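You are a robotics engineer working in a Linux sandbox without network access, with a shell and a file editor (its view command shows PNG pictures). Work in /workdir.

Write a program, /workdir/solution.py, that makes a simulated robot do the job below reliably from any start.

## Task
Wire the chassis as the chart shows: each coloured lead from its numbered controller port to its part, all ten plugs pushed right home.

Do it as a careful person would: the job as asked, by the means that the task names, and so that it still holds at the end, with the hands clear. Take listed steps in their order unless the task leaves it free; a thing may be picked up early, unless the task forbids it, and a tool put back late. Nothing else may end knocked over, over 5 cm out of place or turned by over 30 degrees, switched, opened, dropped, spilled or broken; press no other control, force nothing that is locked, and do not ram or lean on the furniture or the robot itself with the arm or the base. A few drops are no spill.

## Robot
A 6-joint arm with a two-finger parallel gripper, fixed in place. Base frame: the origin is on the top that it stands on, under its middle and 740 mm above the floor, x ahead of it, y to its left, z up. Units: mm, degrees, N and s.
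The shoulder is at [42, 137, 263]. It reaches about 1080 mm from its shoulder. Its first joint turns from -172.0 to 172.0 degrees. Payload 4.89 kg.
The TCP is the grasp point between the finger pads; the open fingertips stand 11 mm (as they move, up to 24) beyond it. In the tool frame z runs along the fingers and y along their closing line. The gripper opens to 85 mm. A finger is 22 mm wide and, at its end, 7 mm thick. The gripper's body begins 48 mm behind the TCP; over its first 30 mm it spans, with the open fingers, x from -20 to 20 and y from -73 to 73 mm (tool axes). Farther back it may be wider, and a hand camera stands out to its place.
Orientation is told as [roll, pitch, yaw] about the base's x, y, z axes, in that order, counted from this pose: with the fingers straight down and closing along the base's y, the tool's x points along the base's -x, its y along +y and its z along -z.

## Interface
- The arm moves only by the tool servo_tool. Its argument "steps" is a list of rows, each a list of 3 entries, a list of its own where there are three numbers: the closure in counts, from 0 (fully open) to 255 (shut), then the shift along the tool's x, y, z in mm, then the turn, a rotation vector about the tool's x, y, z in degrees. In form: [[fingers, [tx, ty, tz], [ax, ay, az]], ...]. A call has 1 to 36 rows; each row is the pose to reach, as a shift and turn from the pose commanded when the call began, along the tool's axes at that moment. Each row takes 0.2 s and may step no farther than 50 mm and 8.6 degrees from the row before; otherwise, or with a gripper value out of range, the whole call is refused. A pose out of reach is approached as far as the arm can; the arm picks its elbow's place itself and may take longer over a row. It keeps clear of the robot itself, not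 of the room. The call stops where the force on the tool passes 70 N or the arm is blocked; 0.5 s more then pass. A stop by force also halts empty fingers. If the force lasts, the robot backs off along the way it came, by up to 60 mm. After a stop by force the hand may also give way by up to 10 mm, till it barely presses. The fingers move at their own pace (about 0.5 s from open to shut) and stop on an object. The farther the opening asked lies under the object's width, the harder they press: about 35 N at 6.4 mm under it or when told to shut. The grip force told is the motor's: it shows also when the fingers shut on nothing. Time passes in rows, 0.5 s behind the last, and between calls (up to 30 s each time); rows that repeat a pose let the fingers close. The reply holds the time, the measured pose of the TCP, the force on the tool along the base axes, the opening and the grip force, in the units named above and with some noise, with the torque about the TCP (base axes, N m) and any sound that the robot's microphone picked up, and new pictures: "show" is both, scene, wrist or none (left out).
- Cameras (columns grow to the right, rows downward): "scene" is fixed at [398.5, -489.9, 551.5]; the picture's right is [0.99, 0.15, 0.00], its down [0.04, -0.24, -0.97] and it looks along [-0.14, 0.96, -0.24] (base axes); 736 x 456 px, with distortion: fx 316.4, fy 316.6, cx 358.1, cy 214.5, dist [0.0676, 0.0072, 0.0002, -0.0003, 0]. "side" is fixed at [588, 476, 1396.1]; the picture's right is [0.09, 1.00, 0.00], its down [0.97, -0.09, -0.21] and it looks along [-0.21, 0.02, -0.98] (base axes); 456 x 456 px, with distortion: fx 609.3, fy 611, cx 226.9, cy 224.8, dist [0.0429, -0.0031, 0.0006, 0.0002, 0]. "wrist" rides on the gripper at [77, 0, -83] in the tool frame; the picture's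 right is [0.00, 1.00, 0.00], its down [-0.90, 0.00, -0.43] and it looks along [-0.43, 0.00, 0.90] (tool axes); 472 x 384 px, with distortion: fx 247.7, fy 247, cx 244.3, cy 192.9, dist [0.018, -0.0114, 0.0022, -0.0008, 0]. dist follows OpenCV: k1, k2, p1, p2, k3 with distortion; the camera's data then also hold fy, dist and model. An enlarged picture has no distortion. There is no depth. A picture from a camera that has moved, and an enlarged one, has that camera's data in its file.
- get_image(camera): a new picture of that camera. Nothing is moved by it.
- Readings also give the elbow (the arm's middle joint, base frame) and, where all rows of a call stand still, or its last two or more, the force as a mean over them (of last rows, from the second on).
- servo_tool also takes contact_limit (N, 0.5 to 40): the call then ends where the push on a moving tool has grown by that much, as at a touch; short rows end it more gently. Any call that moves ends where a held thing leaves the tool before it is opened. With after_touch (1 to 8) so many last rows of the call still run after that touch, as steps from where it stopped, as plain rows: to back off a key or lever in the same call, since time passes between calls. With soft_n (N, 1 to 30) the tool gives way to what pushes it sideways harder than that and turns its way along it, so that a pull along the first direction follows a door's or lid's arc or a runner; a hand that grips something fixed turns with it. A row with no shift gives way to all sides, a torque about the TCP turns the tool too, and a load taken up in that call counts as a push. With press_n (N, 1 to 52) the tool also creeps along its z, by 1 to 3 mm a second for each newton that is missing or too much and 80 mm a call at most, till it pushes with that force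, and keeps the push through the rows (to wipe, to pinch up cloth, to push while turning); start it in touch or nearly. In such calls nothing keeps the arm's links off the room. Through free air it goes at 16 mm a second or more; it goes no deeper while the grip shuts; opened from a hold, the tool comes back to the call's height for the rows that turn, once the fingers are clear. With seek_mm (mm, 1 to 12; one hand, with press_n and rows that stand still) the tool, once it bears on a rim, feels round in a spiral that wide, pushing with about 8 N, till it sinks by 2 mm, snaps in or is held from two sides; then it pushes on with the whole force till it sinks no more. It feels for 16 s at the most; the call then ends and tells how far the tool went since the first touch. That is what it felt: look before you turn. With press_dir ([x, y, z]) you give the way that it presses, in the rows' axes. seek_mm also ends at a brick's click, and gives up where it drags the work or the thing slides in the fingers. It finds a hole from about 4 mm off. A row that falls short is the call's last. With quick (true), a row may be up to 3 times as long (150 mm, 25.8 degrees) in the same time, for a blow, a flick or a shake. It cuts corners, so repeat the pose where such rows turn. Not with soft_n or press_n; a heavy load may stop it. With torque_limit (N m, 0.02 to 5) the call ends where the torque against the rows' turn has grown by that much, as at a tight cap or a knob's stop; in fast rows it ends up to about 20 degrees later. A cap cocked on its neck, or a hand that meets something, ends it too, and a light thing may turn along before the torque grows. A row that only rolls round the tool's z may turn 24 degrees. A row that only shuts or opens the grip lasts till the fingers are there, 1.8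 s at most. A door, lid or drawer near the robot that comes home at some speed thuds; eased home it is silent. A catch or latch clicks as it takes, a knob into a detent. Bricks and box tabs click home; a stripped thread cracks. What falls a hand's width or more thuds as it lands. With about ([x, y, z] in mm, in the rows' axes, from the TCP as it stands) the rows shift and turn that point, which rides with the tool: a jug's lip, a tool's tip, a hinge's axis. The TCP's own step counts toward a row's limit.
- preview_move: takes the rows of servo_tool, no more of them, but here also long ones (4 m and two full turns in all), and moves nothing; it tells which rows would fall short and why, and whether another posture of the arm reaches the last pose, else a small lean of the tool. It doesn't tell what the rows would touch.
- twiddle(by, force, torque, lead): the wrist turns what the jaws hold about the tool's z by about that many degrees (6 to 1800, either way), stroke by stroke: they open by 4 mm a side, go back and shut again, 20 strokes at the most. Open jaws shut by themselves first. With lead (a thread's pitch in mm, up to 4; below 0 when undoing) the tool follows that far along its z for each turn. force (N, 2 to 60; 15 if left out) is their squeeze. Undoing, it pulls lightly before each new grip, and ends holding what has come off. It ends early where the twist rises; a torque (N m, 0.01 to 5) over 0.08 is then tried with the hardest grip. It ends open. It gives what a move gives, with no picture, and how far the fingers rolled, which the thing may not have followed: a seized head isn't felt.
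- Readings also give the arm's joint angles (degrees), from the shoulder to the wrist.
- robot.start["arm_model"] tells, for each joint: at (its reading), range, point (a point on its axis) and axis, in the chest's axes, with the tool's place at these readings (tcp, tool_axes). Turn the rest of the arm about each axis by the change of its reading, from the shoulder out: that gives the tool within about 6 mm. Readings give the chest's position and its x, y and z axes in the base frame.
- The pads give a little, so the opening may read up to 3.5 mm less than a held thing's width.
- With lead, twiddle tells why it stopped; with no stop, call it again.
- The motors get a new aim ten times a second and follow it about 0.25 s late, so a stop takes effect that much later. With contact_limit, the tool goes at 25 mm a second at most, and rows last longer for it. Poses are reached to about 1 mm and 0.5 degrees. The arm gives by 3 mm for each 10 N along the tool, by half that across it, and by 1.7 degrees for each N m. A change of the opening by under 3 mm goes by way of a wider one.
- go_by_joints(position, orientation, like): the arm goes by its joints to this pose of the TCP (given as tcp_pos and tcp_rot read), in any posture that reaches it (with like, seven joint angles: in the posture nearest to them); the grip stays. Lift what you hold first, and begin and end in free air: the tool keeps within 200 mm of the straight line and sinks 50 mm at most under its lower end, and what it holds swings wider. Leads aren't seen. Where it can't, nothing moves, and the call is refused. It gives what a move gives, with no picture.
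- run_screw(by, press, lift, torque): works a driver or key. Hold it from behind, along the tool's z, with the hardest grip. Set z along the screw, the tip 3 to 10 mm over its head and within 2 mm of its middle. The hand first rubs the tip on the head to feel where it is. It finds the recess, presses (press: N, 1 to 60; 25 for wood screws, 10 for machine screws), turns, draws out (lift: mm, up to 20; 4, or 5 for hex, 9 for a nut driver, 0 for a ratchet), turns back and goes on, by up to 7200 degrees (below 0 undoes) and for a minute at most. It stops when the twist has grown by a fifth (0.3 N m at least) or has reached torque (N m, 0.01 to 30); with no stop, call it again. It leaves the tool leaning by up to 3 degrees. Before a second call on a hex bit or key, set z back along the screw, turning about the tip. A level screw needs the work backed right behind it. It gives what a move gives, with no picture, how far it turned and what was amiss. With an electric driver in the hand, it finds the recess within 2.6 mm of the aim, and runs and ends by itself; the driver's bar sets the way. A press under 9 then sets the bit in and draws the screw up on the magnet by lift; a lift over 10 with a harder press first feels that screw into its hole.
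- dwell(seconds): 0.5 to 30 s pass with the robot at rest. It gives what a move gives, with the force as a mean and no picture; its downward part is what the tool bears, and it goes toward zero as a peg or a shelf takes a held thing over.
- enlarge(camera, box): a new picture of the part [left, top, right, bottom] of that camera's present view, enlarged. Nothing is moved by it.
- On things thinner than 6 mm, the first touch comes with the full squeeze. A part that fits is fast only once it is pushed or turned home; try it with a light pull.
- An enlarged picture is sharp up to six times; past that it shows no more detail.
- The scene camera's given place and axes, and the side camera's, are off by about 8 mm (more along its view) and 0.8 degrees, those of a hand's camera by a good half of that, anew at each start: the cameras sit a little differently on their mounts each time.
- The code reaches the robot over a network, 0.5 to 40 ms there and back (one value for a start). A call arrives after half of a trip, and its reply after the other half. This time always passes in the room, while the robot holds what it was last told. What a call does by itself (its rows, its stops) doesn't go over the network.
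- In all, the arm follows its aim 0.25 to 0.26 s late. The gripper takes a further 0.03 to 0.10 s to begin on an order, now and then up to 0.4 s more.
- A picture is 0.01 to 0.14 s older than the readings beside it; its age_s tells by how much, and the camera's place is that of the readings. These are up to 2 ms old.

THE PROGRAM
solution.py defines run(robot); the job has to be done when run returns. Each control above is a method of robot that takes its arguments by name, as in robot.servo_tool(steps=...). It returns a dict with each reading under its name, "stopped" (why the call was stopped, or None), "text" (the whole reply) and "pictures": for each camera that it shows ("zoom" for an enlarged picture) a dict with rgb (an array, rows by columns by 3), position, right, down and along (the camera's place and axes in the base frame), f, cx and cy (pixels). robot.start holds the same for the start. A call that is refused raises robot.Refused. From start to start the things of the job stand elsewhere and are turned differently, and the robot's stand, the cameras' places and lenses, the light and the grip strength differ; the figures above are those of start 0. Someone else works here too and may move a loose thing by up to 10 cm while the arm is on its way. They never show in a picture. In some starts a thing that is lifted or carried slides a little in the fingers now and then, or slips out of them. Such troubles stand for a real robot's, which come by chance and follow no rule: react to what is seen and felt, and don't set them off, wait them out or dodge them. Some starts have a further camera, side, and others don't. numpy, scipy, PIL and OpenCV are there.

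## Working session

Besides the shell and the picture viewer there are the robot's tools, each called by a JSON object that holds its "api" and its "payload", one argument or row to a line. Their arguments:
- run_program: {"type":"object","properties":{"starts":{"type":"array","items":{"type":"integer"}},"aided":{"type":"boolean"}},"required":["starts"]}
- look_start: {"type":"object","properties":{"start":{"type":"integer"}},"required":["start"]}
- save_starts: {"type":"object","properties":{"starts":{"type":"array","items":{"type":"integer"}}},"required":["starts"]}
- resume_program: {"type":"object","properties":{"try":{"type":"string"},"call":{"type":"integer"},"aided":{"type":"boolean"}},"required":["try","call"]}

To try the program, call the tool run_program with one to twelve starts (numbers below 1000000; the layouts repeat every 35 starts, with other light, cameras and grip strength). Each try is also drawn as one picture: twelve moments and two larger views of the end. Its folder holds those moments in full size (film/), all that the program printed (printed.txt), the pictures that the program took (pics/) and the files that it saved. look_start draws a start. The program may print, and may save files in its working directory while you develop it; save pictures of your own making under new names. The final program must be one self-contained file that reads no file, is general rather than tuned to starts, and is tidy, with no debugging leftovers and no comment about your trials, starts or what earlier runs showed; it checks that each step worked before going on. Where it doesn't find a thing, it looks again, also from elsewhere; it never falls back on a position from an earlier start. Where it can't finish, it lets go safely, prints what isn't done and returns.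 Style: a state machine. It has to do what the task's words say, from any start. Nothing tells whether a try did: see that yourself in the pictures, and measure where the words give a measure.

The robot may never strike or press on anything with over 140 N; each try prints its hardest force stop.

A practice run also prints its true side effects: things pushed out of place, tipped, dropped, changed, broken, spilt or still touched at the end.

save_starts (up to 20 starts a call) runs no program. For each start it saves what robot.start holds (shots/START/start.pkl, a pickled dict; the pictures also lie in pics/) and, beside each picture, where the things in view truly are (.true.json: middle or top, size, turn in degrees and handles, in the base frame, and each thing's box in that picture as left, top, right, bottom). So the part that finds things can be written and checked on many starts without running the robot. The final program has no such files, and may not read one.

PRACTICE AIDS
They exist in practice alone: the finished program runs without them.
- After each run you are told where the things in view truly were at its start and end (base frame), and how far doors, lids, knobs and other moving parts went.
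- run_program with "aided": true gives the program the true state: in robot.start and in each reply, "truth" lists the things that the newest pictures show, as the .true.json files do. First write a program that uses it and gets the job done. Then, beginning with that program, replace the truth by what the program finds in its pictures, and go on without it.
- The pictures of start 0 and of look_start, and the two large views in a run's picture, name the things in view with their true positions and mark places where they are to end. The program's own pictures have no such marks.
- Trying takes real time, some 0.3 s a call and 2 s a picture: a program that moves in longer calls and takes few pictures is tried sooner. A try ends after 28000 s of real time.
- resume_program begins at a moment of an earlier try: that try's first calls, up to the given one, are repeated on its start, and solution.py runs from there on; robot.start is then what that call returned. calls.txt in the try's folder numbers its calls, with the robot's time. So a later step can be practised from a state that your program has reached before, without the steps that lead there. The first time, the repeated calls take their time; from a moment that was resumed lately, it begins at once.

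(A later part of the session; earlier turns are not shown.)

```bash
cd /workdir && cat src/c_cam.py src/d_chassis.py src/e_plugs.py
```

```text
# ------------------------------------------------------------------ the camera

class Camera:
    """The wrist camera. `error` is how it sits off its given mount: a shift and a turn."""

    def __init__(self, robot, arm):
        self.robot, self.arm = robot, arm
        picture = robot.start["pictures"]["wrist"]
        given = Rotation.from_matrix(np.array([picture["right"], picture["down"], picture["along"]]).T)
        self.given_axes = arm.pose.axes.T @ given.as_matrix()
        self.given_place = arm.pose.axes.T @ (picture["position"] - arm.pose.pos)
        self.lens = {key: value for key, value in picture.items() if key != "rgb"}
        self.height, self.width = picture["rgb"].shape[:2]
        self.set_error(np.zeros(6))

    def set_error(self, error):
        self.error = error
        self.place = self.given_place + self.given_axes @ error[:3]
        self.axes = self.given_axes @ Rotation.from_rotvec(error[3:], degrees=True).as_matrix()

    def look(self):
        return View(self, self.arm.pose, self.robot.get_image(camera="wrist")["pictures"]["wrist"])

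    def look_at(self, point, zoom):
        """An enlarged picture round a point."""
        size = np.array([self.width, self.height])
        half = size / zoom / 2
        middle = np.clip(View(self, self.arm.pose, self.lens).project(point), half, size - half)
        box = [int(round(side)) for side in (*(middle - half), *(middle + half))]
        return View(self, self.arm.pose, self.robot.enlarge(camera="wrist", box=box)["pictures"]["zoom"])

    def pose_to_see(self, point, place, yaw, below=18.0):
        """The pose that puts the camera at a place, with a point so many degrees below the
        picture's middle, where the fingers don't hide it."""
        sight, back = self.axes[:, 2], place - point
        tilt = np.degrees(np.arctan2(back @ heading(yaw), back[2]) - np.arctan2(-sight[0], sight[2])) + below
        pose = Pose(np.zeros(3), yaw, tilt)
        return pose.shifted(place - pose.place(self.place))


class View:
    """A picture and the pose of the hand that it was taken from."""

    def __init__(self, camera, pose, picture):
        self.camera, self.pose, self.tool = camera, pose, pose.axes
        self.rgb = picture.get("rgb")
        self.focal = np.array([picture["f"], picture.get("fy", picture["f"])])
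        self.middle = np.array([picture["cx"], picture["cy"]]) - 0.5
        self.dist = np.array(picture.get("dist", np.zeros(5)), float)

    @property
    def place(self):
        return self.pose.pos + self.tool @ self.camera.place

    @property
    def axes(self):
        return self.tool @ self.camera.axes

    def depth(self, points):
        return (points - self.place) @ self.axes[:, 2]

    def sees(self, points):
        """Which points lie within the lens' field, or a little beyond it."""
        local = (points - self.place) @ self.axes
        return np.abs(local[..., :2]).max(axis=-1) < 1.5 * local[..., 2]

    def project(self, points):
        local = (points - self.place) @ self.axes
        flat = np.clip(local[..., :2] / np.maximum(local[..., 2:], 1.0), -1.6, 1.6)
        x, y = flat[..., 0], flat[..., 1]
        k1, k2, p1, p2, k3 = self.dist
        r2 = x * x + y * y
        gain = 1 + r2 * (k1 + r2 * (k2 + r2 * k3))
        bent = np.stack([x * gain + 2 * p1 * x * y + p2 * (r2 + 2 * x * x),
                         y * gain + 2 * p2 * x * y + p1 * (r2 + 2 * y * y)], axis=-1)
        return bent * self.focal + self.middle

    def rays(self, pixels):
        flat = (np.asarray(pixels, float).reshape(-1, 1, 2) - self.middle) / self.focal
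        flat = cv2.undistortPoints(flat, np.eye(3), self.dist).reshape(-1, 2)
        return np.c_[flat, np.ones(len(flat))] @ self.axes.T

    def on_plane(self, pixels, point, normal=UP):
        rays = self.rays(pixels)
        return self.place + rays * ((point - self.place) @ normal / (rays @ normal))[:, None]


# ------------------------------------------------------------------ the chassis

@dataclass(frozen=True)
class Chassis:
    """`origin` is the mouth of port 3; the sockets face toward `yaw`."""
    origin: np.ndarray
    yaw: float

    @property
    def out(self):
        return heading(self.yaw)

    @property
    def along(self):
        return heading(self.yaw + 90)

    @property
    def bench(self):
        return self.origin[2] - SOCKET_HEIGHT

    def point(self, out, along, up):
        return self.origin + out * self.out + along * self.along + (up - SOCKET_HEIGHT) * UP

    def local(self, points):
        """How far the points lie before the front, along it, and above the bench."""
        return (points - self.origin) @ np.array([self.out, self.along, UP]).T + SOCKET_HEIGHT * UP

    def socket(self, name):
        return self.origin + SOCKETS[name][0] * self.along

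    def bulk(self):
        return [np.array([self.point(*corner) for corner in corners(box)]) for box in CHASSIS_BULK]


def find_holes(view):
    """Solid dark spots on a light ground, as (pixel, area in pixels)."""
    light = view.rgb.max(axis=2).astype(np.float32)
    size = 2 * int(view.focal[0] / 20) + 1
    ground = cv2.GaussianBlur(cv2.morphologyEx(light, cv2.MORPH_CLOSE, np.ones((size, size))), (0, 0), 1.0)
    shade = light / np.maximum(ground, 1.0)
    count, labels, boxes, _ = cv2.connectedComponentsWithStats(((shade < 0.6) & (ground > 70)).astype(np.uint8))
    holes = []
    for label in range(1, count):
        left, top, wide, high, area = boxes[label]
        inside = min(left, top) > 2 and left + wide < light.shape[1] - 2 and top + high < light.shape[0] - 2
        if not inside or area < 10 or max(wide, high) > 3 * min(wide, high):
            continue
        window = np.s_[top - 2:top + high + 2, left - 2:left + wide + 2]
        spot = (labels[window] == label).astype(np.uint8)
        hull = cv2.fillConvexPoly(spot.copy(), cv2.convexHull(cv2.findNonZero(spot)), 1)
        if area < 0.88 * hull.sum():
            continue
        weight = np.clip((0.8 - shade[window]) / 0.35, 0, 1) * cv2.dilate(hull, np.ones((3, 3)))
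        row, column = ndimage.center_of_mass(weight)
        holes.append((np.array([left - 2 + column, top - 2 + row]), float(weight.sum())))
    return holes


def match_holes(view, holes, chassis, within):
    """The holes that have the place and the size of a socket of this chassis, as {socket: pixel}."""
    if not holes:
        return {}
    pixels = np.array([pixel for pixel, _ in holes])
    points = view.on_plane(pixels, chassis.origin, chassis.out)
    slant = np.abs(view.rays(pixels) @ chassis.out)
    areas = np.array([area for _, area in holes]) * (view.depth(points) / view.focal[0]) ** 2 / slant
    found = {}
    for name, (_, kind) in SOCKETS.items():
        off = np.linalg.norm(points - chassis.socket(name), axis=1)
        off[np.abs(np.log(areas / HOLE_AREA[kind])) > 0.5] = np.inf
        if off.min() < within:
            found[name] = pixels[off.argmin()]
    return found


def guess_chassis(view):
    """The chassis whose row of sockets best explains the holes in this view, or None."""
    holes = [hole for hole in find_holes(view) if view.rays(hole[0])[0, 2] < -0.15]
    if len(holes) < 5:
        return None
    points = view.on_plane([pixel for pixel, _ in holes], SOCKET_HEIGHT * UP)
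    best, most = None, 4
        span = np.linalg.norm(b - a)
        yaw = wrap(np.degrees(np.arctan2(b[1] - a[1], b[0] - a[0])) - 90)
        if span < 100 or (view.place - a) @ heading(yaw) < 50:
            continue
        for (first, _), (second, _) in itertools.combinations(SOCKETS.values(), 2):
            if abs(span / (second - first) - 1) < 0.07:
                chassis = Chassis((a + b) / 2 - (first + second) / 2 * heading(yaw + 90), yaw)
                found = match_holes(view, holes, chassis, 7.0)
                if len(found) > most and {2, 3} <= set(found):
                    best, most = chassis, len(found)
    return best


def fit_chassis(camera, chassis, sightings):
    """Fit the chassis and the camera's mount to [(view, {socket: pixel})].
    Returns the chassis and the usual misfit in pixels."""
    def misfit(values):
        camera.set_error(values[4:].copy())
        trial = Chassis(values[:3], values[3])
        errors = [view.project(np.array([trial.socket(name) for name in found])) - np.array(list(found.values()))
                  for view, found in sightings if found]
        doubt = np.r_[(values[2] - SOCKET_HEIGHT) / 1.5, values[4:7] / [3.0, 3.0, 7.0], values[7:] / 0.5]
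        return np.r_[0.2 * doubt, np.concatenate(errors).ravel()]

    start = np.r_[chassis.origin, chassis.yaw, camera.error]
    values = least_squares(misfit, start, loss="soft_l1", f_scale=0.4).x
    return Chassis(values[:3], values[3]), float(np.median(np.abs(misfit(values)[7:])))


# ------------------------------------------------------------------ seeing plugs

def ring(x, radius):
    return [(x, radius * np.cos(angle), radius * np.sin(angle)) for angle in np.arange(8) * np.pi / 4]


@lru_cache(maxsize=None)
def plug_shape(kind):
    """The corners of a plug's convex pieces: tip, body, strain relief and the cable's beginning."""
    half = np.array([PLUG_LENGTH, PLUG_WIDTH[kind], PLUG_HEIGHT]) / 2
    body = np.vstack([corners(zip(-half + bevel, half - bevel)) for bevel in 1.1 * (1 - np.eye(3))])
    front, end, back = -half[0], -half[0] - TIP_LENGTH[kind], half[0] + RELIEF_LENGTH
    if kind == "flat":
        tip = corners([(end, front), (-6, 6), (-3.5, 3.5)])
    else:
        tip = np.array(ring(front, 2.75) + ring(end + 0.5, 2.5))
    return (tip, body, np.array(ring(half[0], 4.25) + ring(back, 2.8)),
            np.array(ring(back, CABLE_RADIUS) + ring(back + 8, CABLE_RADIUS)))


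@dataclass(frozen=True)
class Plug:
    """`centre` is the middle of its body. Its cable leaves toward `yaw`; `pitch` raises its tip."""
    colour: str
    centre: np.ndarray
    yaw: float
    pitch: float = 0.0
    roll: float = 0.0

    @property
    def kind(self):
        return LEADS[self.colour][0]

    @property
    def axes(self):
        return Rotation.from_euler("ZYX", [self.yaw, self.pitch, self.roll], degrees=True).as_matrix()

    @property
    def on_side(self):
        return self.kind == "flat" and abs(wrap(2 * self.roll)) > 90

    def pieces(self):
        axes = self.axes
        return [self.centre + piece @ axes.T for piece in plug_shape(self.kind)]

    def changed(self, by):
        """Shifted along its own heading, across it and up, then turned in yaw, pitch and roll."""
        shift = by[0] * heading(self.yaw) + by[1] * heading(self.yaw + 90) + by[2] * UP
        return Plug(self.colour, self.centre + shift, self.yaw + by[3], self.pitch + by[4], self.roll + by[5])


def seated(chassis, socket, colour, gap=0.0):
    """A plug in this socket that stands so far off home."""
    return Plug(colour, chassis.socket(socket) + (PLUG_LENGTH / 2 + gap) * chassis.out, chassis.yaw)


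def colour_shares(rgb):
    """For each lead's colour and for bare metal: how far each pixel has it, from 0 to 1."""
    red, green, blue = np.moveaxis(cv2.GaussianBlur(rgb.astype(np.float32), (0, 0), 0.6), 2, 0)

    def excess(a, b):
        return (a - b) / (a + b + 12)

    bench = (excess(green, red) > 0.12) & (green > blue)
    level = np.percentile(green[bench], 60) if bench.mean() > 0.03 else 110.0
    shares = {"red": ramp(excess(red, green), 0.16, 0.30),
              "yellow": (ramp(excess(np.minimum(red, green), blue), 0.18, 0.36)
                         * ramp(excess(red, green), -0.09, -0.03)),
              "blue": ramp(excess(blue, green), 0.05, 0.14) * ramp(excess(blue, red), 0.15, 0.25)}
    shares["red"] *= 1 - shares["yellow"]
    plain = np.clip(1 - 2 * sum(shares.values()), 0, 1)
    grey = plain * ramp(excess(green, red), 0.17, 0.09)
    shares["black"] = np.maximum(grey * ramp(green / level, 0.95, 0.75), plain * ramp(green / level, 0.4, 0.25))
    shares["white"] = plain * ramp(np.minimum(red, blue) / level, 1.0, 1.35)
    shares["metal"] = np.maximum(grey * ramp(green / level, 0.7, 0.9), shares["white"])
    return shares


def paint(image, pixels, value):
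    """Fill the convex outline of these pixels."""
    outline = cv2.convexHull(np.round(pixels * 16).astype(np.int32))
    cv2.fillConvexPoly(image, outline, value, cv2.LINE_8, 4)


def sample(image, pixels, outside):
    """An image's values at these pixels."""
    columns, rows = np.moveaxis(np.round(pixels).astype(int), -1, 0)
    inside = (rows >= 0) & (rows < image.shape[0]) & (columns >= 0) & (columns < image.shape[1])
    return np.where(inside, image[rows * inside, columns * inside], outside)


class Sight:
    """A view sorted into the leads' colours. The fingers and what is `hidden` (convex
    bodies, given by their corners) count neither for nor against a plug."""

    def __init__(self, view, opening, hidden):
        self.view = view
        self.shares = colour_shares(view.rgb)
        covered = np.zeros(view.rgb.shape[:2], np.uint8)
        for body in [view.pose.place(corners(box)) for box in finger_boxes(opening)] + list(hidden):
            points = (body + np.linspace(0, 1, 21)[:, None, None, None] * (body[:, None] - body)).reshape(-1, 3)
            points = points[view.sees(points)]
            if len(points):
                paint(covered, view.project(points), 1)
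        self.known = cv2.dilate(covered, np.ones((5, 5))) == 0
        self.others = np.clip(sum(self.shares[colour] for colour in LEADS), 0, 1)

    def scale(self, point):
        """Pixels to the millimetre at a point."""
        return self.view.focal[0] / self.view.depth(point)

    def outline(self, plug, margin=0):
        """The picture's window round a plug, and in it 1 for its tip and 2 for its coloured pieces."""
        pieces = plug.pieces()
        pixels = self.view.project(np.vstack(pieces))
        low = np.maximum(np.floor(pixels.min(axis=0)).astype(int) - margin, 0)
        high = np.minimum(np.ceil(pixels.max(axis=0)).astype(int) + margin + 1, self.known.shape[::-1])
        if np.any(high <= low):
            return np.s_[:1, :1], np.zeros((1, 1), np.uint8)
        marks = np.zeros((high - low)[::-1], np.uint8)
        for index, part in enumerate(np.split(pixels - low, np.cumsum([len(piece) for piece in pieces[:-1]]))):
            paint(marks, part, min(index + 1, 2))
        return np.s_[low[1]:high[1], low[0]:high[0]], marks

    def support(self, plug):
        """The area in square millimetres that speaks for this plug, less what speaks against it."""
        window, marks = self.outline(plug)
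        known = self.known[window]
        body, tip = known & (marks == 2), known & (marks == 1)
        own, others = self.shares[plug.colour][window][body], self.others[window][body]
        total = np.sum(1.4 * own + 0.6 * others - 1) + 0.5 * np.sum(2 * self.shares["metal"][window][tip] - 1)
        return total / self.scale(plug.centre) ** 2

    def likeness(self, plug):
        """Near 1 where the plug's outline is filled with its colour and its surroundings are not."""
        margin = int(np.ceil(5 * self.scale(plug.centre)))
        window, marks = self.outline(plug, margin)
        known, own = self.known[window], self.shares[plug.colour][window]
        apart = cv2.distanceTransform((marks == 0).astype(np.uint8), cv2.DIST_L2, 3)
        inside, around = known & (marks == 2), known & (apart > 0.3 * margin) & (apart <= margin)
        if inside.sum() < 250 * self.scale(plug.centre) ** 2 or not around.any():
            return None
        return own[inside].mean() - own[around].mean()

    def thick_spots(self, colour, height):
        """Where something of this colour is as thick as a plug, as points at this height."""
        solid = ((self.shares[colour] > 0.5) & self.known).astype(np.uint8)
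        depth = cv2.GaussianBlur(cv2.distanceTransform(solid, cv2.DIST_L2, 5), (0, 0), self.view.focal[0] / 150)
        rows, columns = np.nonzero((depth > 1.5) & (depth >= ndimage.maximum_filter(depth, 5)))
        spots = []
        for index in np.argsort(-depth[rows, columns])[:80]:
            pixel = (columns[index], rows[index])
            if self.view.rays(pixel)[0, 2] > -0.3:
                continue
            point = self.view.on_plane(pixel, height * UP)[0]
            thickness = 2 * depth[pixel[::-1]] / self.scale(point)
            if 7 < thickness < 30 and all(np.linalg.norm(point - other) > 14 for other in spots):
                spots.append(point)
        return spots


def fit_plug(sights, plug, steps, doubt=lambda plug: 0.0):
    """Improve a plug's pose in the directions that have a step. Returns its score and the plug."""
    steps = np.array(steps, float)
    free = np.eye(6)[steps > 0] * steps

    def cost(values):
        trial = plug.changed(values @ free)
        return doubt(trial) - np.mean([sight.support(trial) for sight in sights])

    simplex = np.vstack([np.zeros(len(free)), np.eye(len(free))])
    best = minimize(cost, simplex[0], method="Nelder-Mead",
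                    options={"initial_simplex": simplex, "xatol": 0.08, "fatol": 1.5, "maxfev": 60 * len(free)})
    return -best.fun, plug.changed(best.x @ free)


def lying_plug(sights, colour, spot):
    """The level plug that best fits a thick spot, with its score."""
    trials = sorted((Plug(colour, spot, yaw) for yaw in range(-180, 180, 15)),
                    key=lambda plug: -sum(sight.support(plug) for sight in sights))
    starts = (trials[0], replace(trials[0], yaw=wrap(trials[0].yaw + 180)))
    return max((fit_plug(sights, plug, (4, 2, 0, 8, 0, 0)) for plug in starts), key=lambda fit: fit[0])


def find_plugs(sight, chassis, colour):
    """The loose plugs of a colour that one sight shows, as (likeness, plug)."""
    found = []
    for spot in sight.thick_spots(colour, chassis.bench + PLUG_HEIGHT / 2):
        out, along, _ = chassis.local(spot)
        if 12 < out < 310 and -520 < along < 540:
            plug = lying_plug([sight], colour, spot)[1]
            likeness = sight.likeness(plug)
            if likeness is not None and likeness > 0.45:
                glare = colour == "white" and np.linalg.norm((plug.centre - sight.view.place)[:2]) < 130
                found.append((likeness - 0.35 * glare, plug))
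    return found


def distinct(found):
    """The best of the (likeness, plug) at each place, the best first."""
    kept = []
    for likeness, plug in sorted(found, key=lambda each: -each[0]):
        if all(np.linalg.norm(plug.centre - other.centre) > 18 for _, other in kept):
            kept.append((likeness, plug))
    return kept


def measure_plug(sights, chassis, rough):
    """The whole pose of the plug that lies near a rough one, from several sights; None if it isn't there."""
    def doubt(plug):
        clearance = plug.pieces()[1][:, 2].min() - chassis.bench
        return 40 * max(-clearance - 0.3, 0) + 1.5 * abs(clearance) + 0.3 * abs(plug.pitch) + 0.03 * abs(wrap(4 * plug.roll))

    starts = []
    for height in chassis.bench + np.array([7.0, 12.0, 20.0, 32.0]):
        for sight in sights:
            starts += [spot for spot in sight.thick_spots(rough.colour, height)
                       if np.linalg.norm((spot - rough.centre)[:2]) < 22 + height - chassis.bench]
    if not starts:
        return None

    def filled(spot):
        return max(sum(sight.support(Plug(rough.colour, spot, yaw)) for sight in sights) for yaw in range(0, 180, 45))

    plug = lying_plug(sights, rough.colour, max(starts, key=filled))[1]
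    fits = [fit_plug(sights, replace(plug, centre=plug.centre + lift * UP, roll=roll), (2, 1, 2, 3, 6, 12), doubt)
            for roll, lift in ((0, 0), (-35, 2), (35, 2), (90, 1.5))]
    plug = max(fits, key=lambda fit: fit[0])[1]
    plug = fit_plug(sights, plug, (1, 0.6, 1, 2, 3, 8), doubt)[1]
    likeness = [value for value in (sight.likeness(plug) for sight in sights) if value is not None]
    return plug if len(likeness) >= 2 and np.mean(likeness) > 0.55 and min(likeness) > 0.3 else None


def measure_gap(sights, chassis, socket, colour):
    """How far a plug in this socket stands off home; None if the sights show none there."""
    def support(gap):
        return sum(sight.support(seated(chassis, socket, colour, gap)) for sight in sights)

    gaps = np.arange(-3.0, 14.0, 0.25)
    gap = gaps[ndimage.gaussian_filter1d([support(gap) for gap in gaps], 2).argmax()]
    likeness = [sight.likeness(seated(chassis, socket, colour, gap)) or 0.0 for sight in sights]
    return gap if np.mean(likeness) > 0.6 else None
```

```bash
cd /workdir && cat src/f_cables.py src/f_grasp.py
```

```text
# ------------------------------------------------------------------ seeing cables

@dataclass(frozen=True)
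class Clutter:
    """Points on the middle lines of the cables round a plug, which of them are on the plug's own
    lead, and points in other plugs."""
    strands: np.ndarray
    own: np.ndarray
    lumps: np.ndarray

    def seen_from(self, origin, yaw):
        """The same in a level frame."""
        axes = turn(yaw, 0, 0)
        return Clutter((self.strands - origin) @ axes, self.own, (self.lumps - origin) @ axes)


def disc(width):
    return cv2.getStructuringElement(cv2.MORPH_ELLIPSE, (int(width) | 1,) * 2)


def middle_lines(share, scale):
    """The pixels on the middle lines of the cables in a colour's share. `scale` is pixels to the mm."""
    sigma = 1.2 * scale
    smooth = cv2.GaussianBlur(share, (0, 0), sigma)
    gy, gx = np.gradient(smooth)
    (gxy, gxx), gyy = np.gradient(gx), np.gradient(gy, axis=0)
    bend = (gxx + gyy - np.hypot(gxx - gyy, 2 * gxy)) / 2
    across = np.arctan2(-2 * gxy, gyy - gxx) / 2
    slope = gx * np.cos(across) + gy * np.sin(across)
    return (smooth > 0.3) & (bend * sigma ** 2 < -0.11) & (np.abs(slope) < -0.6 * bend)


def trace_strands(sights, lines, blind, bench):
    """Lift each sight's middle lines into space, to the height at which the other sights agree.
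    `blind` marks where a sight couldn't show such a line."""
    heights = bench + np.arange(CABLE_RADIUS - 0.75, 66, 0.75)
    gaps = [cv2.distanceTransform((~line).astype(np.uint8), cv2.DIST_L2, 5) for line in lines]
    strands = [np.zeros((0, 3))]
    for sight, line in zip(sights, lines):
        pixels = np.argwhere(line)[::2, ::-1]
        if not len(pixels):
            continue
        rays, place = sight.view.rays(pixels), sight.view.place
        points = place + rays[:, None] * ((heights - place[2]) / np.minimum(rays[:, 2:], -0.1))[..., None]
        misfit = np.zeros(points.shape[:2])
        for other, gap, unseen in zip(sights, gaps, blind):
            if other is not sight:
                at = other.view.project(points)
                hidden = sample(unseen, at, True) | ((sample(other.others, at, 0) > 0.5) & (heights < bench + 11))
                apart = sample(gap, at, 99) / other.scale(points)
                misfit += np.minimum(apart, np.where(hidden, 1.2, 2.0)) ** 2 / (len(sights) - 1)
        flat = points[:, 0, :2]
        weights = np.exp(-0.5 * (cdist(flat, flat) / 3.0) ** 2)
        misfit = weights @ misfit / weights.sum(axis=1, keepdims=True)
        rows, best = np.arange(len(points)), (misfit + 0.004 * heights).argmin(axis=1)
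        strands.append(points[rows, best][(misfit[rows, best] < 1.1) & (weights.sum(axis=1) > 3.5)])
    return np.vstack(strands)


def without_specks(points):
    """The points that join up into lengths of cable, thinned out to about one to the millimetre."""
    if not len(points):
        return points
    points = points[np.unique(np.round(points / 1.6), axis=0, return_index=True)[1]]
    count, labels = connected_components(cdist(points, points) < 3.5)
    lengths = np.array([np.linalg.norm(np.ptp(points[labels == label], axis=0)) for label in range(count)])
    return points[lengths[labels] > 9]


def find_clutter(sights, chassis, plug):
    """The cables and the other plugs round a plug."""
    side = np.arange(-90.0, 91.0, 3.0)
    grid = plug.centre * [1, 1, 0] + corners([side, side, chassis.bench + np.array([4.0, 8.0, 12.0])])
    lines, blind, thick = ({colour: [] for colour in (*LEADS, "metal")} for _ in range(3))
    for sight in sights:
        scale = sight.scale(plug.centre)
        itself = np.zeros(sight.known.shape, np.uint8)
        window, marks = sight.outline(plug)
        itself[window] = marks > 0
        itself = cv2.dilate(itself, disc(4 * scale)) > 0
        for colour in thick:
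            shown = sight.known & ~(itself & (colour in (plug.colour, "metal")))
            share = sight.shares[colour] * shown
            least = 4.5 if colour == "metal" else 8.0
            solid = cv2.morphologyEx((share > 0.5).astype(np.uint8), cv2.MORPH_OPEN, disc(least * scale))
            thick[colour].append(sample(solid, sight.view.project(grid), 0))
            lines[colour].append(middle_lines(share, scale) & (solid == 0))
            blind[colour].append(~shown | (solid > 0))

    strands = {}
    for colour in LEADS:
        points = trace_strands(sights, lines[colour], blind[colour], chassis.bench)
        local = (points - plug.centre) @ plug.axes
        tip, body = (np.all((local > piece.min(axis=0) - margin) & (local < piece.max(axis=0) + margin), axis=1)
                     for piece, margin in zip(plug_shape(plug.kind), (3.0 if colour == "white" else 1.0, 1.0)))
        strands[colour] = without_specks(points[~tip & ~body])
    own = np.concatenate([np.full(len(points), colour == plug.colour) for colour, points in strands.items()])
    lumps = np.any([np.all(solid, axis=0) for solid in thick.values()], axis=0)
    return Clutter(np.vstack(list(strands.values())), own, grid[lumps])


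# ------------------------------------------------------------------ taking hold of a plug

CLEAR_HEIGHT, CARRY_HEIGHT, CARRY_OUT, DRAG_HEIGHT = 135.0, 76.0, 135.0, 3.0
HAND_BOXES = [((-20, 20), (-66, 66), (-80, -48)), ((-40, 40), (-45, 45), (-150, -80)),
              ((55, 99), (-22, 22), (-110, -72))]
# Where the fingers may come down, along a plug and across it, to push a cable aside on their way to it.
ENTRIES = [(0, 0), (-12, 0), (12, 0), (-24, 0), (24, 0), (-36, 0), (36, 0), (50, 0)] + [
    (along, side * across) for along, across in ((0, 14), (0, 28), (0, 42), (-22, 22), (22, 22)) for side in (-1, 1)]
# A cable this far above a plug's middle can lie over it.
RAISED = 4.0
BY_CABLE, IN_SOCKET = ("by cable",), ("in socket",)


@dataclass(frozen=True)
class Hold:
    """How a plug sits in the hand: `lean` is the hand's lean toward the cable when the plug is
    level, `centre` the plug's in the tool frame. `flipped` has the camera on the tip's side."""
    flipped: bool
    lean: float
    centre: np.ndarray

    @staticmethod
    def planned(flipped, lean, back, rise):
        """The hold with the fingertips' middle so far behind and above the plug's centre."""
        hold = Hold(flipped, lean, np.zeros(3))
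        axes = hold.pose(np.zeros(3), 0.0).axes
        return replace(hold, centre=FINGER_REACH * UP - axes.T @ [back, 0.0, rise])

    def pose(self, centre, yaw, pitch=0.0, roll=0.0):
        """The hand's pose that puts the plug so."""
        side = -1 if self.flipped else 1
        pose = Pose(np.zeros(3), yaw - 180 * self.flipped, side * (self.lean + pitch), side * roll)
        return pose.shifted(centre - pose.place(self.centre))

    def yaw(self, pose):
        return pose.yaw + 180 * self.flipped


@dataclass(frozen=True)
class Grasp:
    """The fingers come down at the first pose of `way` and shut at its last. The shift `escape` then
    draws the plug out from under other cables; `free` tells that it may be carried on from there."""
    hold: Hold
    way: list
    opening: float
    escape: np.ndarray
    free: bool
    manner: tuple


def hand_is_clear(pose, opening, chassis, filled):
    """Whether the hand keeps off the bench, the chassis and the plugs that are in its sockets."""
    points = np.vstack([corners([np.linspace(*span, 4) for span in box]) for box in finger_boxes(opening) + HAND_BOXES])
    points = chassis.local(pose.place(points))
    boxes = list(CHASSIS_BULK) + [((0, PLUG_LENGTH + RELIEF_LENGTH), SOCKETS[name][0] + np.array([-9, 9]),
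                                   SOCKET_HEIGHT + np.array([-7, 7])) for name in filled]
    return points[:, 2].min() > 0.5 and not any(
        np.all((points > np.array(box)[:, 0] - 1.5) & (points < np.array(box)[:, 1] + 1.5), axis=1).any()
        for box in boxes)


def can_enter(way, opening, chassis, filled):
    return (way[0].at_height(CLEAR_HEIGHT).reachable()
            and all(pose.reachable() and hand_is_clear(pose, opening, chassis, filled) for pose in way))


def carry_way(hold, start, chassis, socket, kind):
    """From the bench up, along the chassis over the other leads, and down before a socket."""
    _, along, up = chassis.local(start.place(hold.centre))
    goal, near = SOCKETS[socket][0], PLUG_LENGTH / 2 + TIP_LENGTH[kind]
    way = [start.shifted(max(CARRY_HEIGHT - up, 0) * UP)]
    if abs(goal - along) > 150:
        way.append(hold.pose(chassis.point(CARRY_OUT, goal + 70 * np.sign(along - goal), CARRY_HEIGHT), chassis.yaw))
    return way + [hold.pose(chassis.point(near + gap, goal, height), chassis.yaw)
                  for gap, height in ((24, CARRY_HEIGHT), (14, SOCKET_HEIGHT + 2), (5, SOCKET_HEIGHT))]


def finger_frame(points, tips, tilt):
    """How far points lie behind the fingers' middle, beside it and up from their tips."""
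    x, y, z = (points - tips).T
    sine, cosine = np.sin(np.radians(tilt)), np.cos(np.radians(tilt))
    return x * cosine - z * sine, np.abs(y), x * sine + z * cosine


def among_fingers(points, tips, tilt, opening, margin):
    """Which points lie in the fingers or between them."""
    behind, beside, up = finger_frame(points, tips, tilt)
    outer = opening / 2 + np.interp(up + margin, (7, 9, 36, 44), (PAD_THICKNESS, FINGER_THICKNESS, FINGER_THICKNESS, 24))
    return (up > -margin) & (np.abs(behind) < FINGER_HALF_WIDTH + margin + 1) & (beside < outer + margin)


def steps_to(end):
    return np.linspace(np.zeros(3), end, 2 + int(np.linalg.norm(end) / 8))


def entry_cost(near, tips, tilt, opening, entry):
    """What the fingers disturb on their way to a plug, and whether a raised cable gets between them."""
    slide = [tips + entry * [0, 0, 1] + step for step in steps_to(entry * [1, 1, 0])]
    struck, pushed = [], []
    for points, margin in ((near.strands, CABLE_RADIUS), (near.lumps, 0.0)):
        met = [among_fingers(points, place, tilt, opening, margin) for place in [tips] + slide]
        struck.append(met[-1] | (met[0] & ~met[1]))
        pushed.append(np.array(met[1:]) & ~struck[-1])
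    x, y, z = near.strands.T
    other = (z > RAISED) | ~near.own | (np.abs(y) > np.where(x > PLUG_LENGTH / 2, 5, 0))
    caught = np.sum(struck[0] & (z > RAISED) & ~(near.own & (x > PLUG_LENGTH / 2 + 9) & (np.abs(y) < 5)))
    cost = (0.06 * np.sum(struck[0] & other) + 0.25 * np.sum(pushed[0][:, other].any(axis=1))
            + 0.25 * struck[1].sum() + 0.04 * pushed[1].any(axis=0).sum() + 0.02 * np.linalg.norm(entry))
    return cost, caught > 1


def escapes(plug, near, chassis, tilt, anchor):
    """The level shifts that a held plug could make, in its own frame, as (cost, clear, shift).
    `clear` tells that no cable is in the way or lies over it afterwards."""
    tips, width = np.array([3.0, 0.0, -2.0]), PLUG_WIDTH[plug.kind]
    x, y, z = near.strands.T
    raised = near.strands[(z > RAISED) & ~(near.own & (x > PLUG_LENGTH / 2) & (np.abs(y) < 0.35 * x))]
    nose = -PLUG_LENGTH / 2 - TIP_LENGTH[plug.kind]
    reach = None if anchor is None else max(np.linalg.norm(plug.centre - anchor), LEADS[plug.colour][1])

    def over(shift, margin):
        behind, beside, _ = finger_frame(raised, tips + shift, tilt)
        ahead = raised[:, 0] - shift[0]
        half = width / 2 + np.where(ahead > -FINGER_HALF_WIDTH, FINGER_THICKNESS - 3, 0)
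        return np.sum((ahead > nose - margin) & (behind < FINGER_HALF_WIDTH + 2 * margin) & (beside < half + margin)) > 1

    found = []
    for shift in [np.zeros(3)] + [radius * heading(angle) for radius in (12, 24, 38, 54, 72) for angle in range(0, 360, 20)]:
        centre = plug.centre + turn(plug.yaw, 0, 0) @ shift
        out, before = chassis.local(centre)[0], chassis.local(plug.centre)[0]
        if out < min(before, 60) or out > max(before, 215) or (reach and np.linalg.norm(centre - anchor) > reach + 1):
            continue
        met = np.array([among_fingers(raised, tips + step, tilt, width, CABLE_RADIUS).sum() > 1 for step in steps_to(shift)])
        pushing = np.cumsum(met & (np.cumsum(~met) > 0)) > 0
        bumped = np.any([np.all(np.abs(near.lumps - step)[:, :2] < (22, 14), axis=1) for step in steps_to(shift)], axis=0)
        cost = (0.02 * np.linalg.norm(shift) + 0.6 * pushing.sum() + 0.15 * met.sum() + min(0.01 * bumped.sum(), 1)
                + 2 * over(shift, 3) + 0.6 * over(shift, 8) + 0.3 * over(shift, 15)
                + 0.018 * max(np.linalg.norm((centre - ARM_ROOT)[:2]) - EASY_REACH, 0))
        found.append((cost, not (over(shift, 3) or pushing.any()), shift))
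    return sorted(found, key=lambda each: each[0])


def hand_at(plug, lean, tips, flipped, yaw, roll):
    """The hand's pose with the fingertips' middle at `tips` in the plug's level frame, and its hold."""
    hold = Hold.planned(flipped, lean + plug.pitch, tips[0], tips[2] + abs(roll) / 5)
    pose = hold.pose(plug.centre, yaw, roll=roll)
    return pose, Hold(flipped, lean, hold.centre)


def plan_grasp(plug, yaws, clutter, chassis, filled, socket, anchor, failed):
    """The grasp that disturbs least, or None. `yaws` are the plug's yaw as it may be counted on its way
    to the socket, the best first; `anchor` is where its other end is plugged in, and `failed` counts
    the manners that have gone wrong."""
    level, near = turn(plug.yaw, 0, 0), clutter.seen_from(plug.centre, plug.yaw)
    raised = near.strands[near.strands[:, 2] > RAISED]
    width = np.ptp((plug.pieces()[1] @ level)[:, 1])
    floor = max(chassis.bench - plug.centre[2], -PLUG_HEIGHT / 2 - 1.5)
    choices = []
    for lean in (15, 8, 25, 35, -8, -25):
        tilt = lean + plug.pitch
        stances = [stance for stance in itertools.product((False, True), yaws, (0, 13, -13))
                   if can_enter([hand_at(plug, lean, (3, 0, 2), *stance)[0]], width + 4, chassis, filled)]
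        if not stances:
            continue
        ways_out = escapes(plug, near, chassis, tilt, anchor)
        for back, low, slack, (along, across) in itertools.product((1, 5), (1.8, 4.8), (7, 4), ENTRIES):
            tips = np.array([back, 0, floor + low + FINGER_HALF_WIDTH * abs(np.sin(np.radians(tilt)))])
            entry = np.array([along, across, PLUG_HEIGHT / 2 + 3.5 - floor - low if across else 0.0])
            cost, caught = entry_cost(near, tips, tilt, width + slack, entry)
            manner = (lean, low, along, across)
            cost += 3 * failed[manner] + 0.03 * abs(lean - 15) + 0.1 * back + 0.15 * low - 0.15 * slack
            # A cable that was pushed aside must be left the way the fingers came.
            leaning = not caught and among_fingers(raised, tips, tilt, width, 0).sum() > 1
            usable = [way for way in ways_out
                      if not leaning or way[2] @ entry > 0.7 * np.linalg.norm(way[2]) * np.hypot(along, across)]
            onward = [way for way in usable if way[1] and lean > 0 and not caught]
            aside = [way for way in usable if np.linalg.norm(way[2]) > 30]
            for free, ways, extra in ((True, onward, 0), (False, aside, 3 + 2 * caught)):
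                for flipped, yaw, roll in stances if ways else ():
                    total = cost + ways[0][0] + extra + 3 * yaws.index(yaw) * free + 0.3 * flipped + 0.1 * abs(roll)
                    choices.append((total, (lean, tips, flipped, yaw, roll), entry,
                                    (width + slack + abs(roll) / 5, level @ ways[0][2], free, manner)))

    for _, placing, entry, rest in sorted(choices, key=lambda choice: choice[0]):
        pose, hold = hand_at(plug, *placing)
        grasp = Grasp(hold, [pose.shifted(level @ entry), pose.shifted(entry[2] * UP), pose], *rest)
        out = pose.shifted(grasp.escape)
        if (can_enter(grasp.way + [out], grasp.opening, chassis, filled)
                and (not grasp.free or passable([out] + carry_way(hold, out, chassis, socket, plug.kind)))):
            return grasp
    return None


def plan_pull(plug, clutter, chassis, filled):
    """A grasp of the plug's cable, by which the plug is drawn into the open; None if there is none."""
    cable = clutter.strands[clutter.own]
    relief = plug.pieces()[2].mean(axis=0)
    choices = []
    for point in cable[::4]:
        piece, far = cable[np.linalg.norm(cable - point, axis=1) < 9], np.linalg.norm(point - relief)
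        if len(piece) < 10 or far < 25 or (point - relief) @ heading(plug.yaw) < 0.5 * far:
            continue
        x, y, _ = np.linalg.svd(piece - piece.mean(axis=0))[2][0]
        yaw = chassis.yaw + wrap(2 * (np.degrees(np.arctan2(y, x)) - chassis.yaw)) / 2
        near = clutter.seen_from(point, yaw)
        tips = max(chassis.bench + 0.7 - point[2], -8) * UP
        cost = (0.02 * far + 0.1 * among_fingers(near.strands[~near.own], tips, 0, 14, CABLE_RADIUS + 2).sum()
                + 0.25 * among_fingers(near.lumps, tips, 0, 14, 0).sum())
        choices += [(cost + abs(each + 60) / 500, Pose(point + tips + FINGER_REACH * UP, each)) for each in (yaw, yaw - 180)]
    for _, pose in sorted(choices, key=lambda each: each[0]):
        escape = 60 * heading(plug.yaw) * (heading(plug.yaw) @ chassis.out > 0) + 60 * chassis.out
        escape *= min(75 / np.linalg.norm(escape), max(235 - chassis.local(pose.pos)[0], 0) / (escape @ chassis.out))
        if can_enter([pose, pose.shifted(escape)], 14, chassis, filled):
            return Grasp(Hold(False, 0, FINGER_REACH * UP), [pose], 14, escape, False, BY_CABLE)
    return None


# ------------------------------------------------------------------ the order of work

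def overhang(socket, partner, length):
    """Points (out, along) under the half of a wired lead that hangs from this socket."""
    ends = np.array([[PLUG_LENGTH + RELIEF_LENGTH, SOCKETS[name][0]] for name in (socket, partner)])
    t = np.linspace(0, 1, 41)[:, None]
    loops = [ends[0] + (3 - 2 * t) * t * t * (ends[1] - ends[0]) + 3 * t * (1 - t) * [bulge, 0]
             for bulge in range(40, 300, 10)]
    loop = min(loops, key=lambda loop: abs(np.linalg.norm(np.diff(loop, axis=0), axis=1).sum() - length))
    return np.vstack([ends[0] - [20, 0], loop[:21]])


def next_socket(wiring, partners, loose, filled, chassis, tries):
    """Of the sockets in `loose` ({socket: its plug}), the one to fill first, so that over the whole
    order as few plugs as can be come to lie under wired leads."""
    hanging = {name: overhang(name, partners[name], LEADS[colour][1]) for name, colour in wiring.items()}
    places = {name: chassis.local(plug.centre)[:2] for name, plug in loose.items()}

    @lru_cache(maxsize=None)
    def shade(name, dragged, over):
        place = places[name]
        away, reach = place[1] - SOCKETS[partners[name]][0], 0.9 * LEADS[wiring[name]][1]
        if dragged and abs(away) > reach:
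            place = np.array([160.0, place[1] - away + np.sign(away) * reach])
        points = hanging[over]
        return np.max((1 + 3 * ramp(points[:, 0], 80, 45)) * ramp(np.linalg.norm(points - place, axis=1), 42, 18))

    def cost(name, done):
        partner = partners[name]
        wired = done | filled
        total = sum(shade(name, partner in done, over) for over in wired if over != partner)
        total += 0.15 * sum(partners[each] not in wired | {name} for each in wired)
        if partner in loose and partner not in done:
            side = np.sign(SOCKETS[partner][0] - SOCKETS[name][0])
            total += 2.5 * ramp(side * (places[partner][1] - SOCKETS[name][0]), 0, -80)
        return total

    @lru_cache(maxsize=None)
    def rest(done):
        return min((cost(name, done) + rest(done | {name}) for name in loose if name not in done), default=0.0)

    return min(loose, key=lambda name: cost(name, frozenset()) + rest(frozenset({name})) + 1.5 * max(tries[name] - 2, 0))
```

```bash
cd /workdir && cat src/z_dev.py src/exp3.py tools/tr.py tools/insp.py tools/lib.py tools/replay.py; ls runs runs/015* | head -80
```

```text
# ---- development only: record every call, trace the states
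import pickle as _pickle, time as _time, traceback as _tb
np.set_printoptions(precision=1, suppress=True, linewidth=170)
class _Recorder:
    def __init__(self, robot):
        self._r = robot; self.start = robot.start; self.Refused = robot.Refused; self.log = [('start', {}, self.slim(robot.start))]
        self.t0 = _time.time(); self.trace=[]
    def slim(self, r):
        r=dict(r)
        if 'pictures' in r:
            r['pictures']={k:dict(p,rgb=cv2.imencode('.png',p['rgb'])[1]) for k,p in r['pictures'].items()}
        return r
    def __getattr__(self, name):
        def call(**kw):
            r = getattr(self._r, name)(**kw)
            self.log.append((name, kw, self.slim(r))); return r
        return call
    def save(self):
        _pickle.dump(self.log, open('log.pkl', 'wb')); open('trace.txt','w').write('\n'.join(self.trace)+'\n')
_print=print
def _traced(name):
    f=getattr(Job,name)
    def g(self,*a,**k):
        rb=self.arm.robot; k0=len(rb.log); t0=_time.process_time()
        nxt=f(self,*a,**k)
        line=f"{k0:4d} t={self.arm.reply['time']:.0f} {name}->{nxt.__name__ if nxt else None} cpu={_time.process_time()-t0:.0f}"
        p=self.plug
        if name in('survey','inspect') and p is not None:
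            line+=f" {self.socket} {p.colour} {p.centre} y{p.yaw:.0f} p{p.pitch:.0f} r{p.roll:.0f}"
            T=[t for e in rb.log[-1:] for t in e[2].get('truth',[]) if t['name']==p.colour+' plug']
            if T and name=='inspect':
                t=min(T,key=lambda t:np.linalg.norm(t['centre']-p.centre)); line+=f" true {t['centre']} {wrap(t['yaw']-90):.0f} {t['tilt']}"
        if name=='inspect' and nxt.__name__=='take':
            G=self.grasp; line+=f" | flip={int(G.hold.flipped)} roll={G.way[-1].roll:.0f} {G.manner} open={G.opening:.0f} free={int(G.free)} esc={np.linalg.norm(G.escape):.0f}"
        if name=='take': line+=f" w={self.arm.width}"
        if name in('take','carry','insert','draw_out','tip_over','put_down','reseat'):
            for i,(n,kw,r) in enumerate(rb.log[k0:]):
                if r.get('stopped') or 'heard' in r.get('text',''):
                    heard=[l[7:] for l in r['text'].split('\n') if l.startswith('heard')]
                    st=(r.get('stopped') or '').replace('stopped in row ','').replace('the force on the tool changed by as much as was asked','F').split(';')[0][:50]
                    line+=f" [{k0+i} {st} {' '.join(heard)} {np.array(r['tcp_pos'])}]"
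        for n,kw,r in rb.log[k0:]:
            if 'leant' in r.get('text',''): line+=' LEANT'
        rb.trace.append(line); return nxt
    g.__name__=name; setattr(Job,name,g)
for _n in ('locate','read','survey','inspect','take','draw_out','tip_over','carry','insert','put_down','check','reseat','finish'):
    if hasattr(Job,_n): _traced(_n)
_gap=Job.seat_gap
def _g(self,name):
    g=_gap(self,name); self.arm.robot.trace.append(f'     gap {name}={g}'); return g
Job.seat_gap=_g
_run=run
def run(robot):
    global print
    rb=_Recorder(robot)
    def print(*a): rb.trace.append('     !! '+' '.join(map(str,a)))
    try: _run(rb)
    except Exception: rb.trace.append(_tb.format_exc()); _print(_tb.format_exc()[-400:])
    finally:
        rb.save(); _print(sum('!!' in l for l in rb.trace)-1,'setbacks;',[l for l in rb.trace if '!!' in l][-1:],round(_time.time()-rb.t0),'s')
import os,random
H=random.Random(int(_time.time()*1000)+os.getpid()).choice([150])
H=%H%
def carry_way(hold, start, chassis, socket, kind):
    _, along, up = chassis.local(start.place(hold.centre))
    goal, near = SOCKETS[socket][0], PLUG_LENGTH / 2 + TIP_LENGTH[kind]
    way = [start.shifted(max(H - up, 0) * UP), hold.pose(chassis.point(100, goal, H), chassis.yaw)]
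    return way + [hold.pose(chassis.point(near + gap, goal, height), chassis.yaw)
                  for gap, height in ((24, CARRY_HEIGHT), (14, SOCKET_HEIGHT + 2), (5, SOCKET_HEIGHT))]
def next_socket(wiring, partners, loose, filled, chassis, tries):
    for n in ('SENSOR','SWITCH'):
        if n not in filled and tries[n]<3 and n in loose: return n
    raise SystemError('done')
import sys,re
"""compact trace: one line per attempt"""
for d in sys.argv[1:]:
    print('==',d); cur=''
    for l in open('runs/'+d+'/trace.txt'):
        l=l.rstrip()
        m=re.match(r'\s*(\d+) t=(\d+) (\w+)->(\w+) cpu=\d+(.*)',l)
        if not m: cur+=' '+re.sub(r'!! \w+ plug for \w+:','!!',l.strip()); continue
        k,t,a,b,rest=m.groups()
        if a in('locate','read'): continue
        if a=='survey':
            if cur: print(cur)
            cur=f't{t}'; last=rest
            if b!='inspect': cur+=' ->'+b
            continue
        if a=='inspect':
            rest=rest or last
            rest=re.sub(r'\s+',' ',re.sub(r'(\d)\.\d?','\\1',rest.split(' true')[0].split('|')[0]))+(rest[rest.index('|'):] if '|' in rest else '')
            cur+=f' #{k}{rest}'; continue
        if a=='insert' and b=='survey': cur+=' IN'+('' if 'snap' in rest else '(no snap)')+(' LEANT' if 'LEANT' in rest else ''); continue
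        if a in('carry','draw_out') and not rest: continue
        cur+=f' {a}'+re.sub(r'\s+',' ',re.sub(r'(\d)\.\d?(?=[ \]])','\\1',rest))
    print(cur)
exec(open('/workdir/tools/replay.py').read())
import re
PAL={'yellow':(255,230,0),'red':(255,0,0),'blue':(0,80,255),'black':(200,0,200),'white':(255,255,255)}
WIR={};PAR={}
for port,colour,part in [(1,"yellow","SWITCH"),(2,"black","FAN"),(3,"red","POWER"),(4,"white","SENSOR"),(5,"blue","DISPLAY")]: WIR.update({port:colour,part:colour}); PAR.update({port:part,part:port})
def steps(d):
    """[(k0,k1,socket,rough,filled,line)] for each inspect state"""
    L=[l for l in open(d+'/trace.txt') if re.match(r'\s*\d+ t=',l)]; out=[]; filled=set(); txt=open(d+'/trace.txt').read().split('\n')
    for a,b,c in zip(L,L[1:],L[2:]):
        if 'survey->inspect' in a:
            m=re.search(r'cpu=\d+ (\w+) (\w+) \[(.*?)\] y(-?\d+)',a); s=m[1]; s=int(s) if s.isdigit() else s
            out.append((int(b.split()[0]),int(c.split()[0]),s,Plug(m[2],np.array(m[3].split(),float),float(m[4])),set(filled),b))
        if 'insert->survey' in a: filled.add(s)
    return out
def sights_of(ch,V,log,k0,k1,filled):
    hid=ch.bulk()+[np.vstack(seated(ch,n,WIR[n]).pieces()[1:3]) for n in filled]
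    return [Sight(v,85,hid) for k,v,t in V if k0<=k<k1]
def draw(SS,ch,p,cl,tag,classes=False,g=None):
    items=[]
    for S in SS:
        im=S.view.rgb.copy()
        if classes:
            im=np.zeros_like(im)
            for c in LEADS: im=np.maximum(im,(S.shares[c][...,None]*PAL[c]).astype(np.uint8))
        im[~S.known]=im[~S.known]//2+40
        if p is not None:
            for pc in p.pieces(): cv2.polylines(im,[cv2.convexHull(np.round(S.view.project(pc)*16).astype(np.int32))],True,(0,255,255),1,8,4)
        items.append((tag,im))
    while len(items)<3: items.append((tag,np.zeros((384,472,3),np.uint8)))
    top=np.zeros((384,472,3),np.uint8)
    if p is not None:
        f=lambda q:np.round(np.c_[236-(q[:,1]-p.centre[1])*2.1,192-(q[:,0]-p.centre[0])*2.1]).astype(np.int32)
        for u in f(cl.lumps): cv2.circle(top,tuple(u),1,(120,120,120),-1)
        o=np.argsort(cl.strands[:,2])
        for u,z in zip(f(cl.strands[o]),cl.strands[o,2]): cv2.circle(top,tuple(u),1,(0,200,0) if z<4.5 else (0,200,255) if z<11 else (255,255,0) if z<25 else (255,60,60),-1)
        for pc in p.pieces(): cv2.polylines(top,[cv2.convexHull(f(pc))],True,(255,255,255),1)
        if g:
            for pose,col in ((g.way[0],(255,0,255)),(g.way[-1],(150,150,255))):
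                for b in finger_boxes(g.opening)[1::3]: cv2.polylines(top,[cv2.convexHull(f(pose.place(corners(b))))],True,col,1)
            u=f(np.array([p.centre,p.centre+g.escape])); cv2.arrowedLine(top,tuple(u[0]),tuple(u[1]),(0,255,0) if g.free else (255,0,0),2)
    return items+[(tag,top)]
if __name__=='__main__':
    items=[]; cache={}
    FULL=len(sys.argv)<6
    for a in sys.argv[1:]:
        d,k=a.rstrip('c').split(':'); d='runs/'+d
        if d not in cache: cache={d:replay(d)}
        cam,ch,V,log=cache[d]
        k0,k1,s,rough,filled,line=[x for x in steps(d) if x[0]==int(k)][0]
        SS=sights_of(ch,V,log,k0,k1,filled); p=measure_plug(SS,ch,rough) if len(SS)>1 else None; cl=g=None
        if p is not None:
            import time; t0=time.process_time(); cl=find_clutter(SS,ch,p); t1=time.process_time()
            g=plan_grasp(p,[wrap(p.yaw)],cl,ch,filled,s,ch.socket(PAR[s]) if PAR[s] in filled else None,Counter()) or plan_pull(p,cl,ch,filled)
            print(a,p.colour,p.centre.round(),round(p.yaw),round(p.pitch),round(p.roll),g and (g.manner,g.free,g.escape.round(),round(g.opening)),f'{t1-t0:.1f} {time.process_time()-t1:.1f}s')
        it=draw(SS,ch,p,cl,a,a.endswith('c'),g); items+=it if FULL else [it[1],it[3]]
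    sheet(items,4 if len(items)<=16 else 6,scale=.8 if len(items)<=16 else .6)
import pickle,cv2,numpy as np,sys,glob,os
np.set_printoptions(precision=2, suppress=True, linewidth=170)
def load(d):
    log=pickle.load(open(d+'/log.pkl','rb'))
    for n,kw,r in log:
        for p in r.get('pictures',{}).values():
            if p['rgb'].ndim<3: p['rgb']=cv2.imdecode(p['rgb'],1)
    return log
def pics(log): return [(k,list(r['pictures'].values())[-1]) for k,(n,kw,r) in enumerate(log) if n in('get_image','enlarge')]
def sheet(items,cols,out='view/m.png',scale=1,flip=True):
    ims=[]
    for tag,im in items:
        t=np.zeros((384,472,3),np.uint8)
        if im.ndim==2: im=np.dstack([im]*3)
        if im.shape[0]>384 or im.shape[1]>472:
            s=min(384/im.shape[0],472/im.shape[1]); im=cv2.resize(im,None,fx=s,fy=s,interpolation=cv2.INTER_AREA)[:384,:472]
        if flip: im=im[::-1,::-1]
        t[:im.shape[0],:im.shape[1]]=im
        if scale!=1: t=cv2.resize(t,None,fx=scale,fy=scale,interpolation=cv2.INTER_AREA)
        cv2.putText(t,str(tag),(3,14),0,.5,(255,0,255),1); ims.append(t)
    while len(ims)%cols: ims.append(ims[0]*0)
    cv2.imwrite(out,np.vstack([np.hstack(ims[k:k+cols]) for k in range(0,len(ims),cols)])[...,::-1])
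import sys; sys.path.insert(0,'/workdir/tools')
from lib import *
import os
SRC='/workdir/src/'
for f in sorted(os.listdir(SRC)):
    if f[1]=='_' and f[0]<'x': exec(compile(open(SRC+f).read(),SRC+f,'exec'))
class Fake:
    pass
def replay(d):
    """-> camera, chassis, [(k, view, truth)]"""
    log=load(d); rb=Fake(); rb.start=log[0][2]; arm=Arm(rb); cam=Camera(rb,arm); V=[]
    for k,(n,kw,r) in enumerate(log):
        if n in('get_image','enlarge'):
            V.append((k,View(cam,arm.pose,list(r['pictures'].values())[-1]),r.get('truth')))
        elif 'joint angles' in r: arm.read(r)
    ch=guess_chassis(V[0][1]); H=[]
    for k,v,t in V[:6]:
        H.append((v,find_holes(v)))
        if len(H)>1:
            for w in (14,4):
                S=[(v,match_holes(v,h,ch,w)) for v,h in H]; ch,e=fit_chassis(cam,ch,S)
    return cam,ch,V,log
def true_plugs(truth):
    out=[]
    for t in truth or []:
        if t['name'].endswith('plug'):
            c=t['name'].split()[0]; phi=wrap(t['yaw']-90)
            out.append((c,np.array(t['centre'])+(0 if c in('red','black') else 1.5)*heading(phi),phi,t['tilt']))
    return out
runs:
002_start1
004_start0
005_start0
006_start0
007_start0
008_start0
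008_start13
008_start32
009_start1
009_start15
009_start17
009_start22
009_start28
009_start4
009_start6
009_start8
010_start22
011_start0
011_start13
011_start22
012_start0
012_start1
012_start13
012_start17
012_start28
012_start4
013_start0
013_start1
013_start13
013_start17
013_start28
013_start30
014_start1
014_start13
014_start17
014_start28
015_start1
015_start13
015_start17
015_start28

runs/015_start1:
calls.txt
film
film.png
log.pkl
pics
printed.txt
solution.py
trace.txt

runs/015_start13:
calls.txt
film
film.png
log.pkl
pics
printed.txt
solution.py
trace.txt

runs/015_start17:
calls.txt
film
film.png
log.pkl
pics
printed.txt
solution.py
trace.txt

runs/015_start28:
calls.txt
film
film.png
log.pkl
pics
printed.txt
solution.py
```

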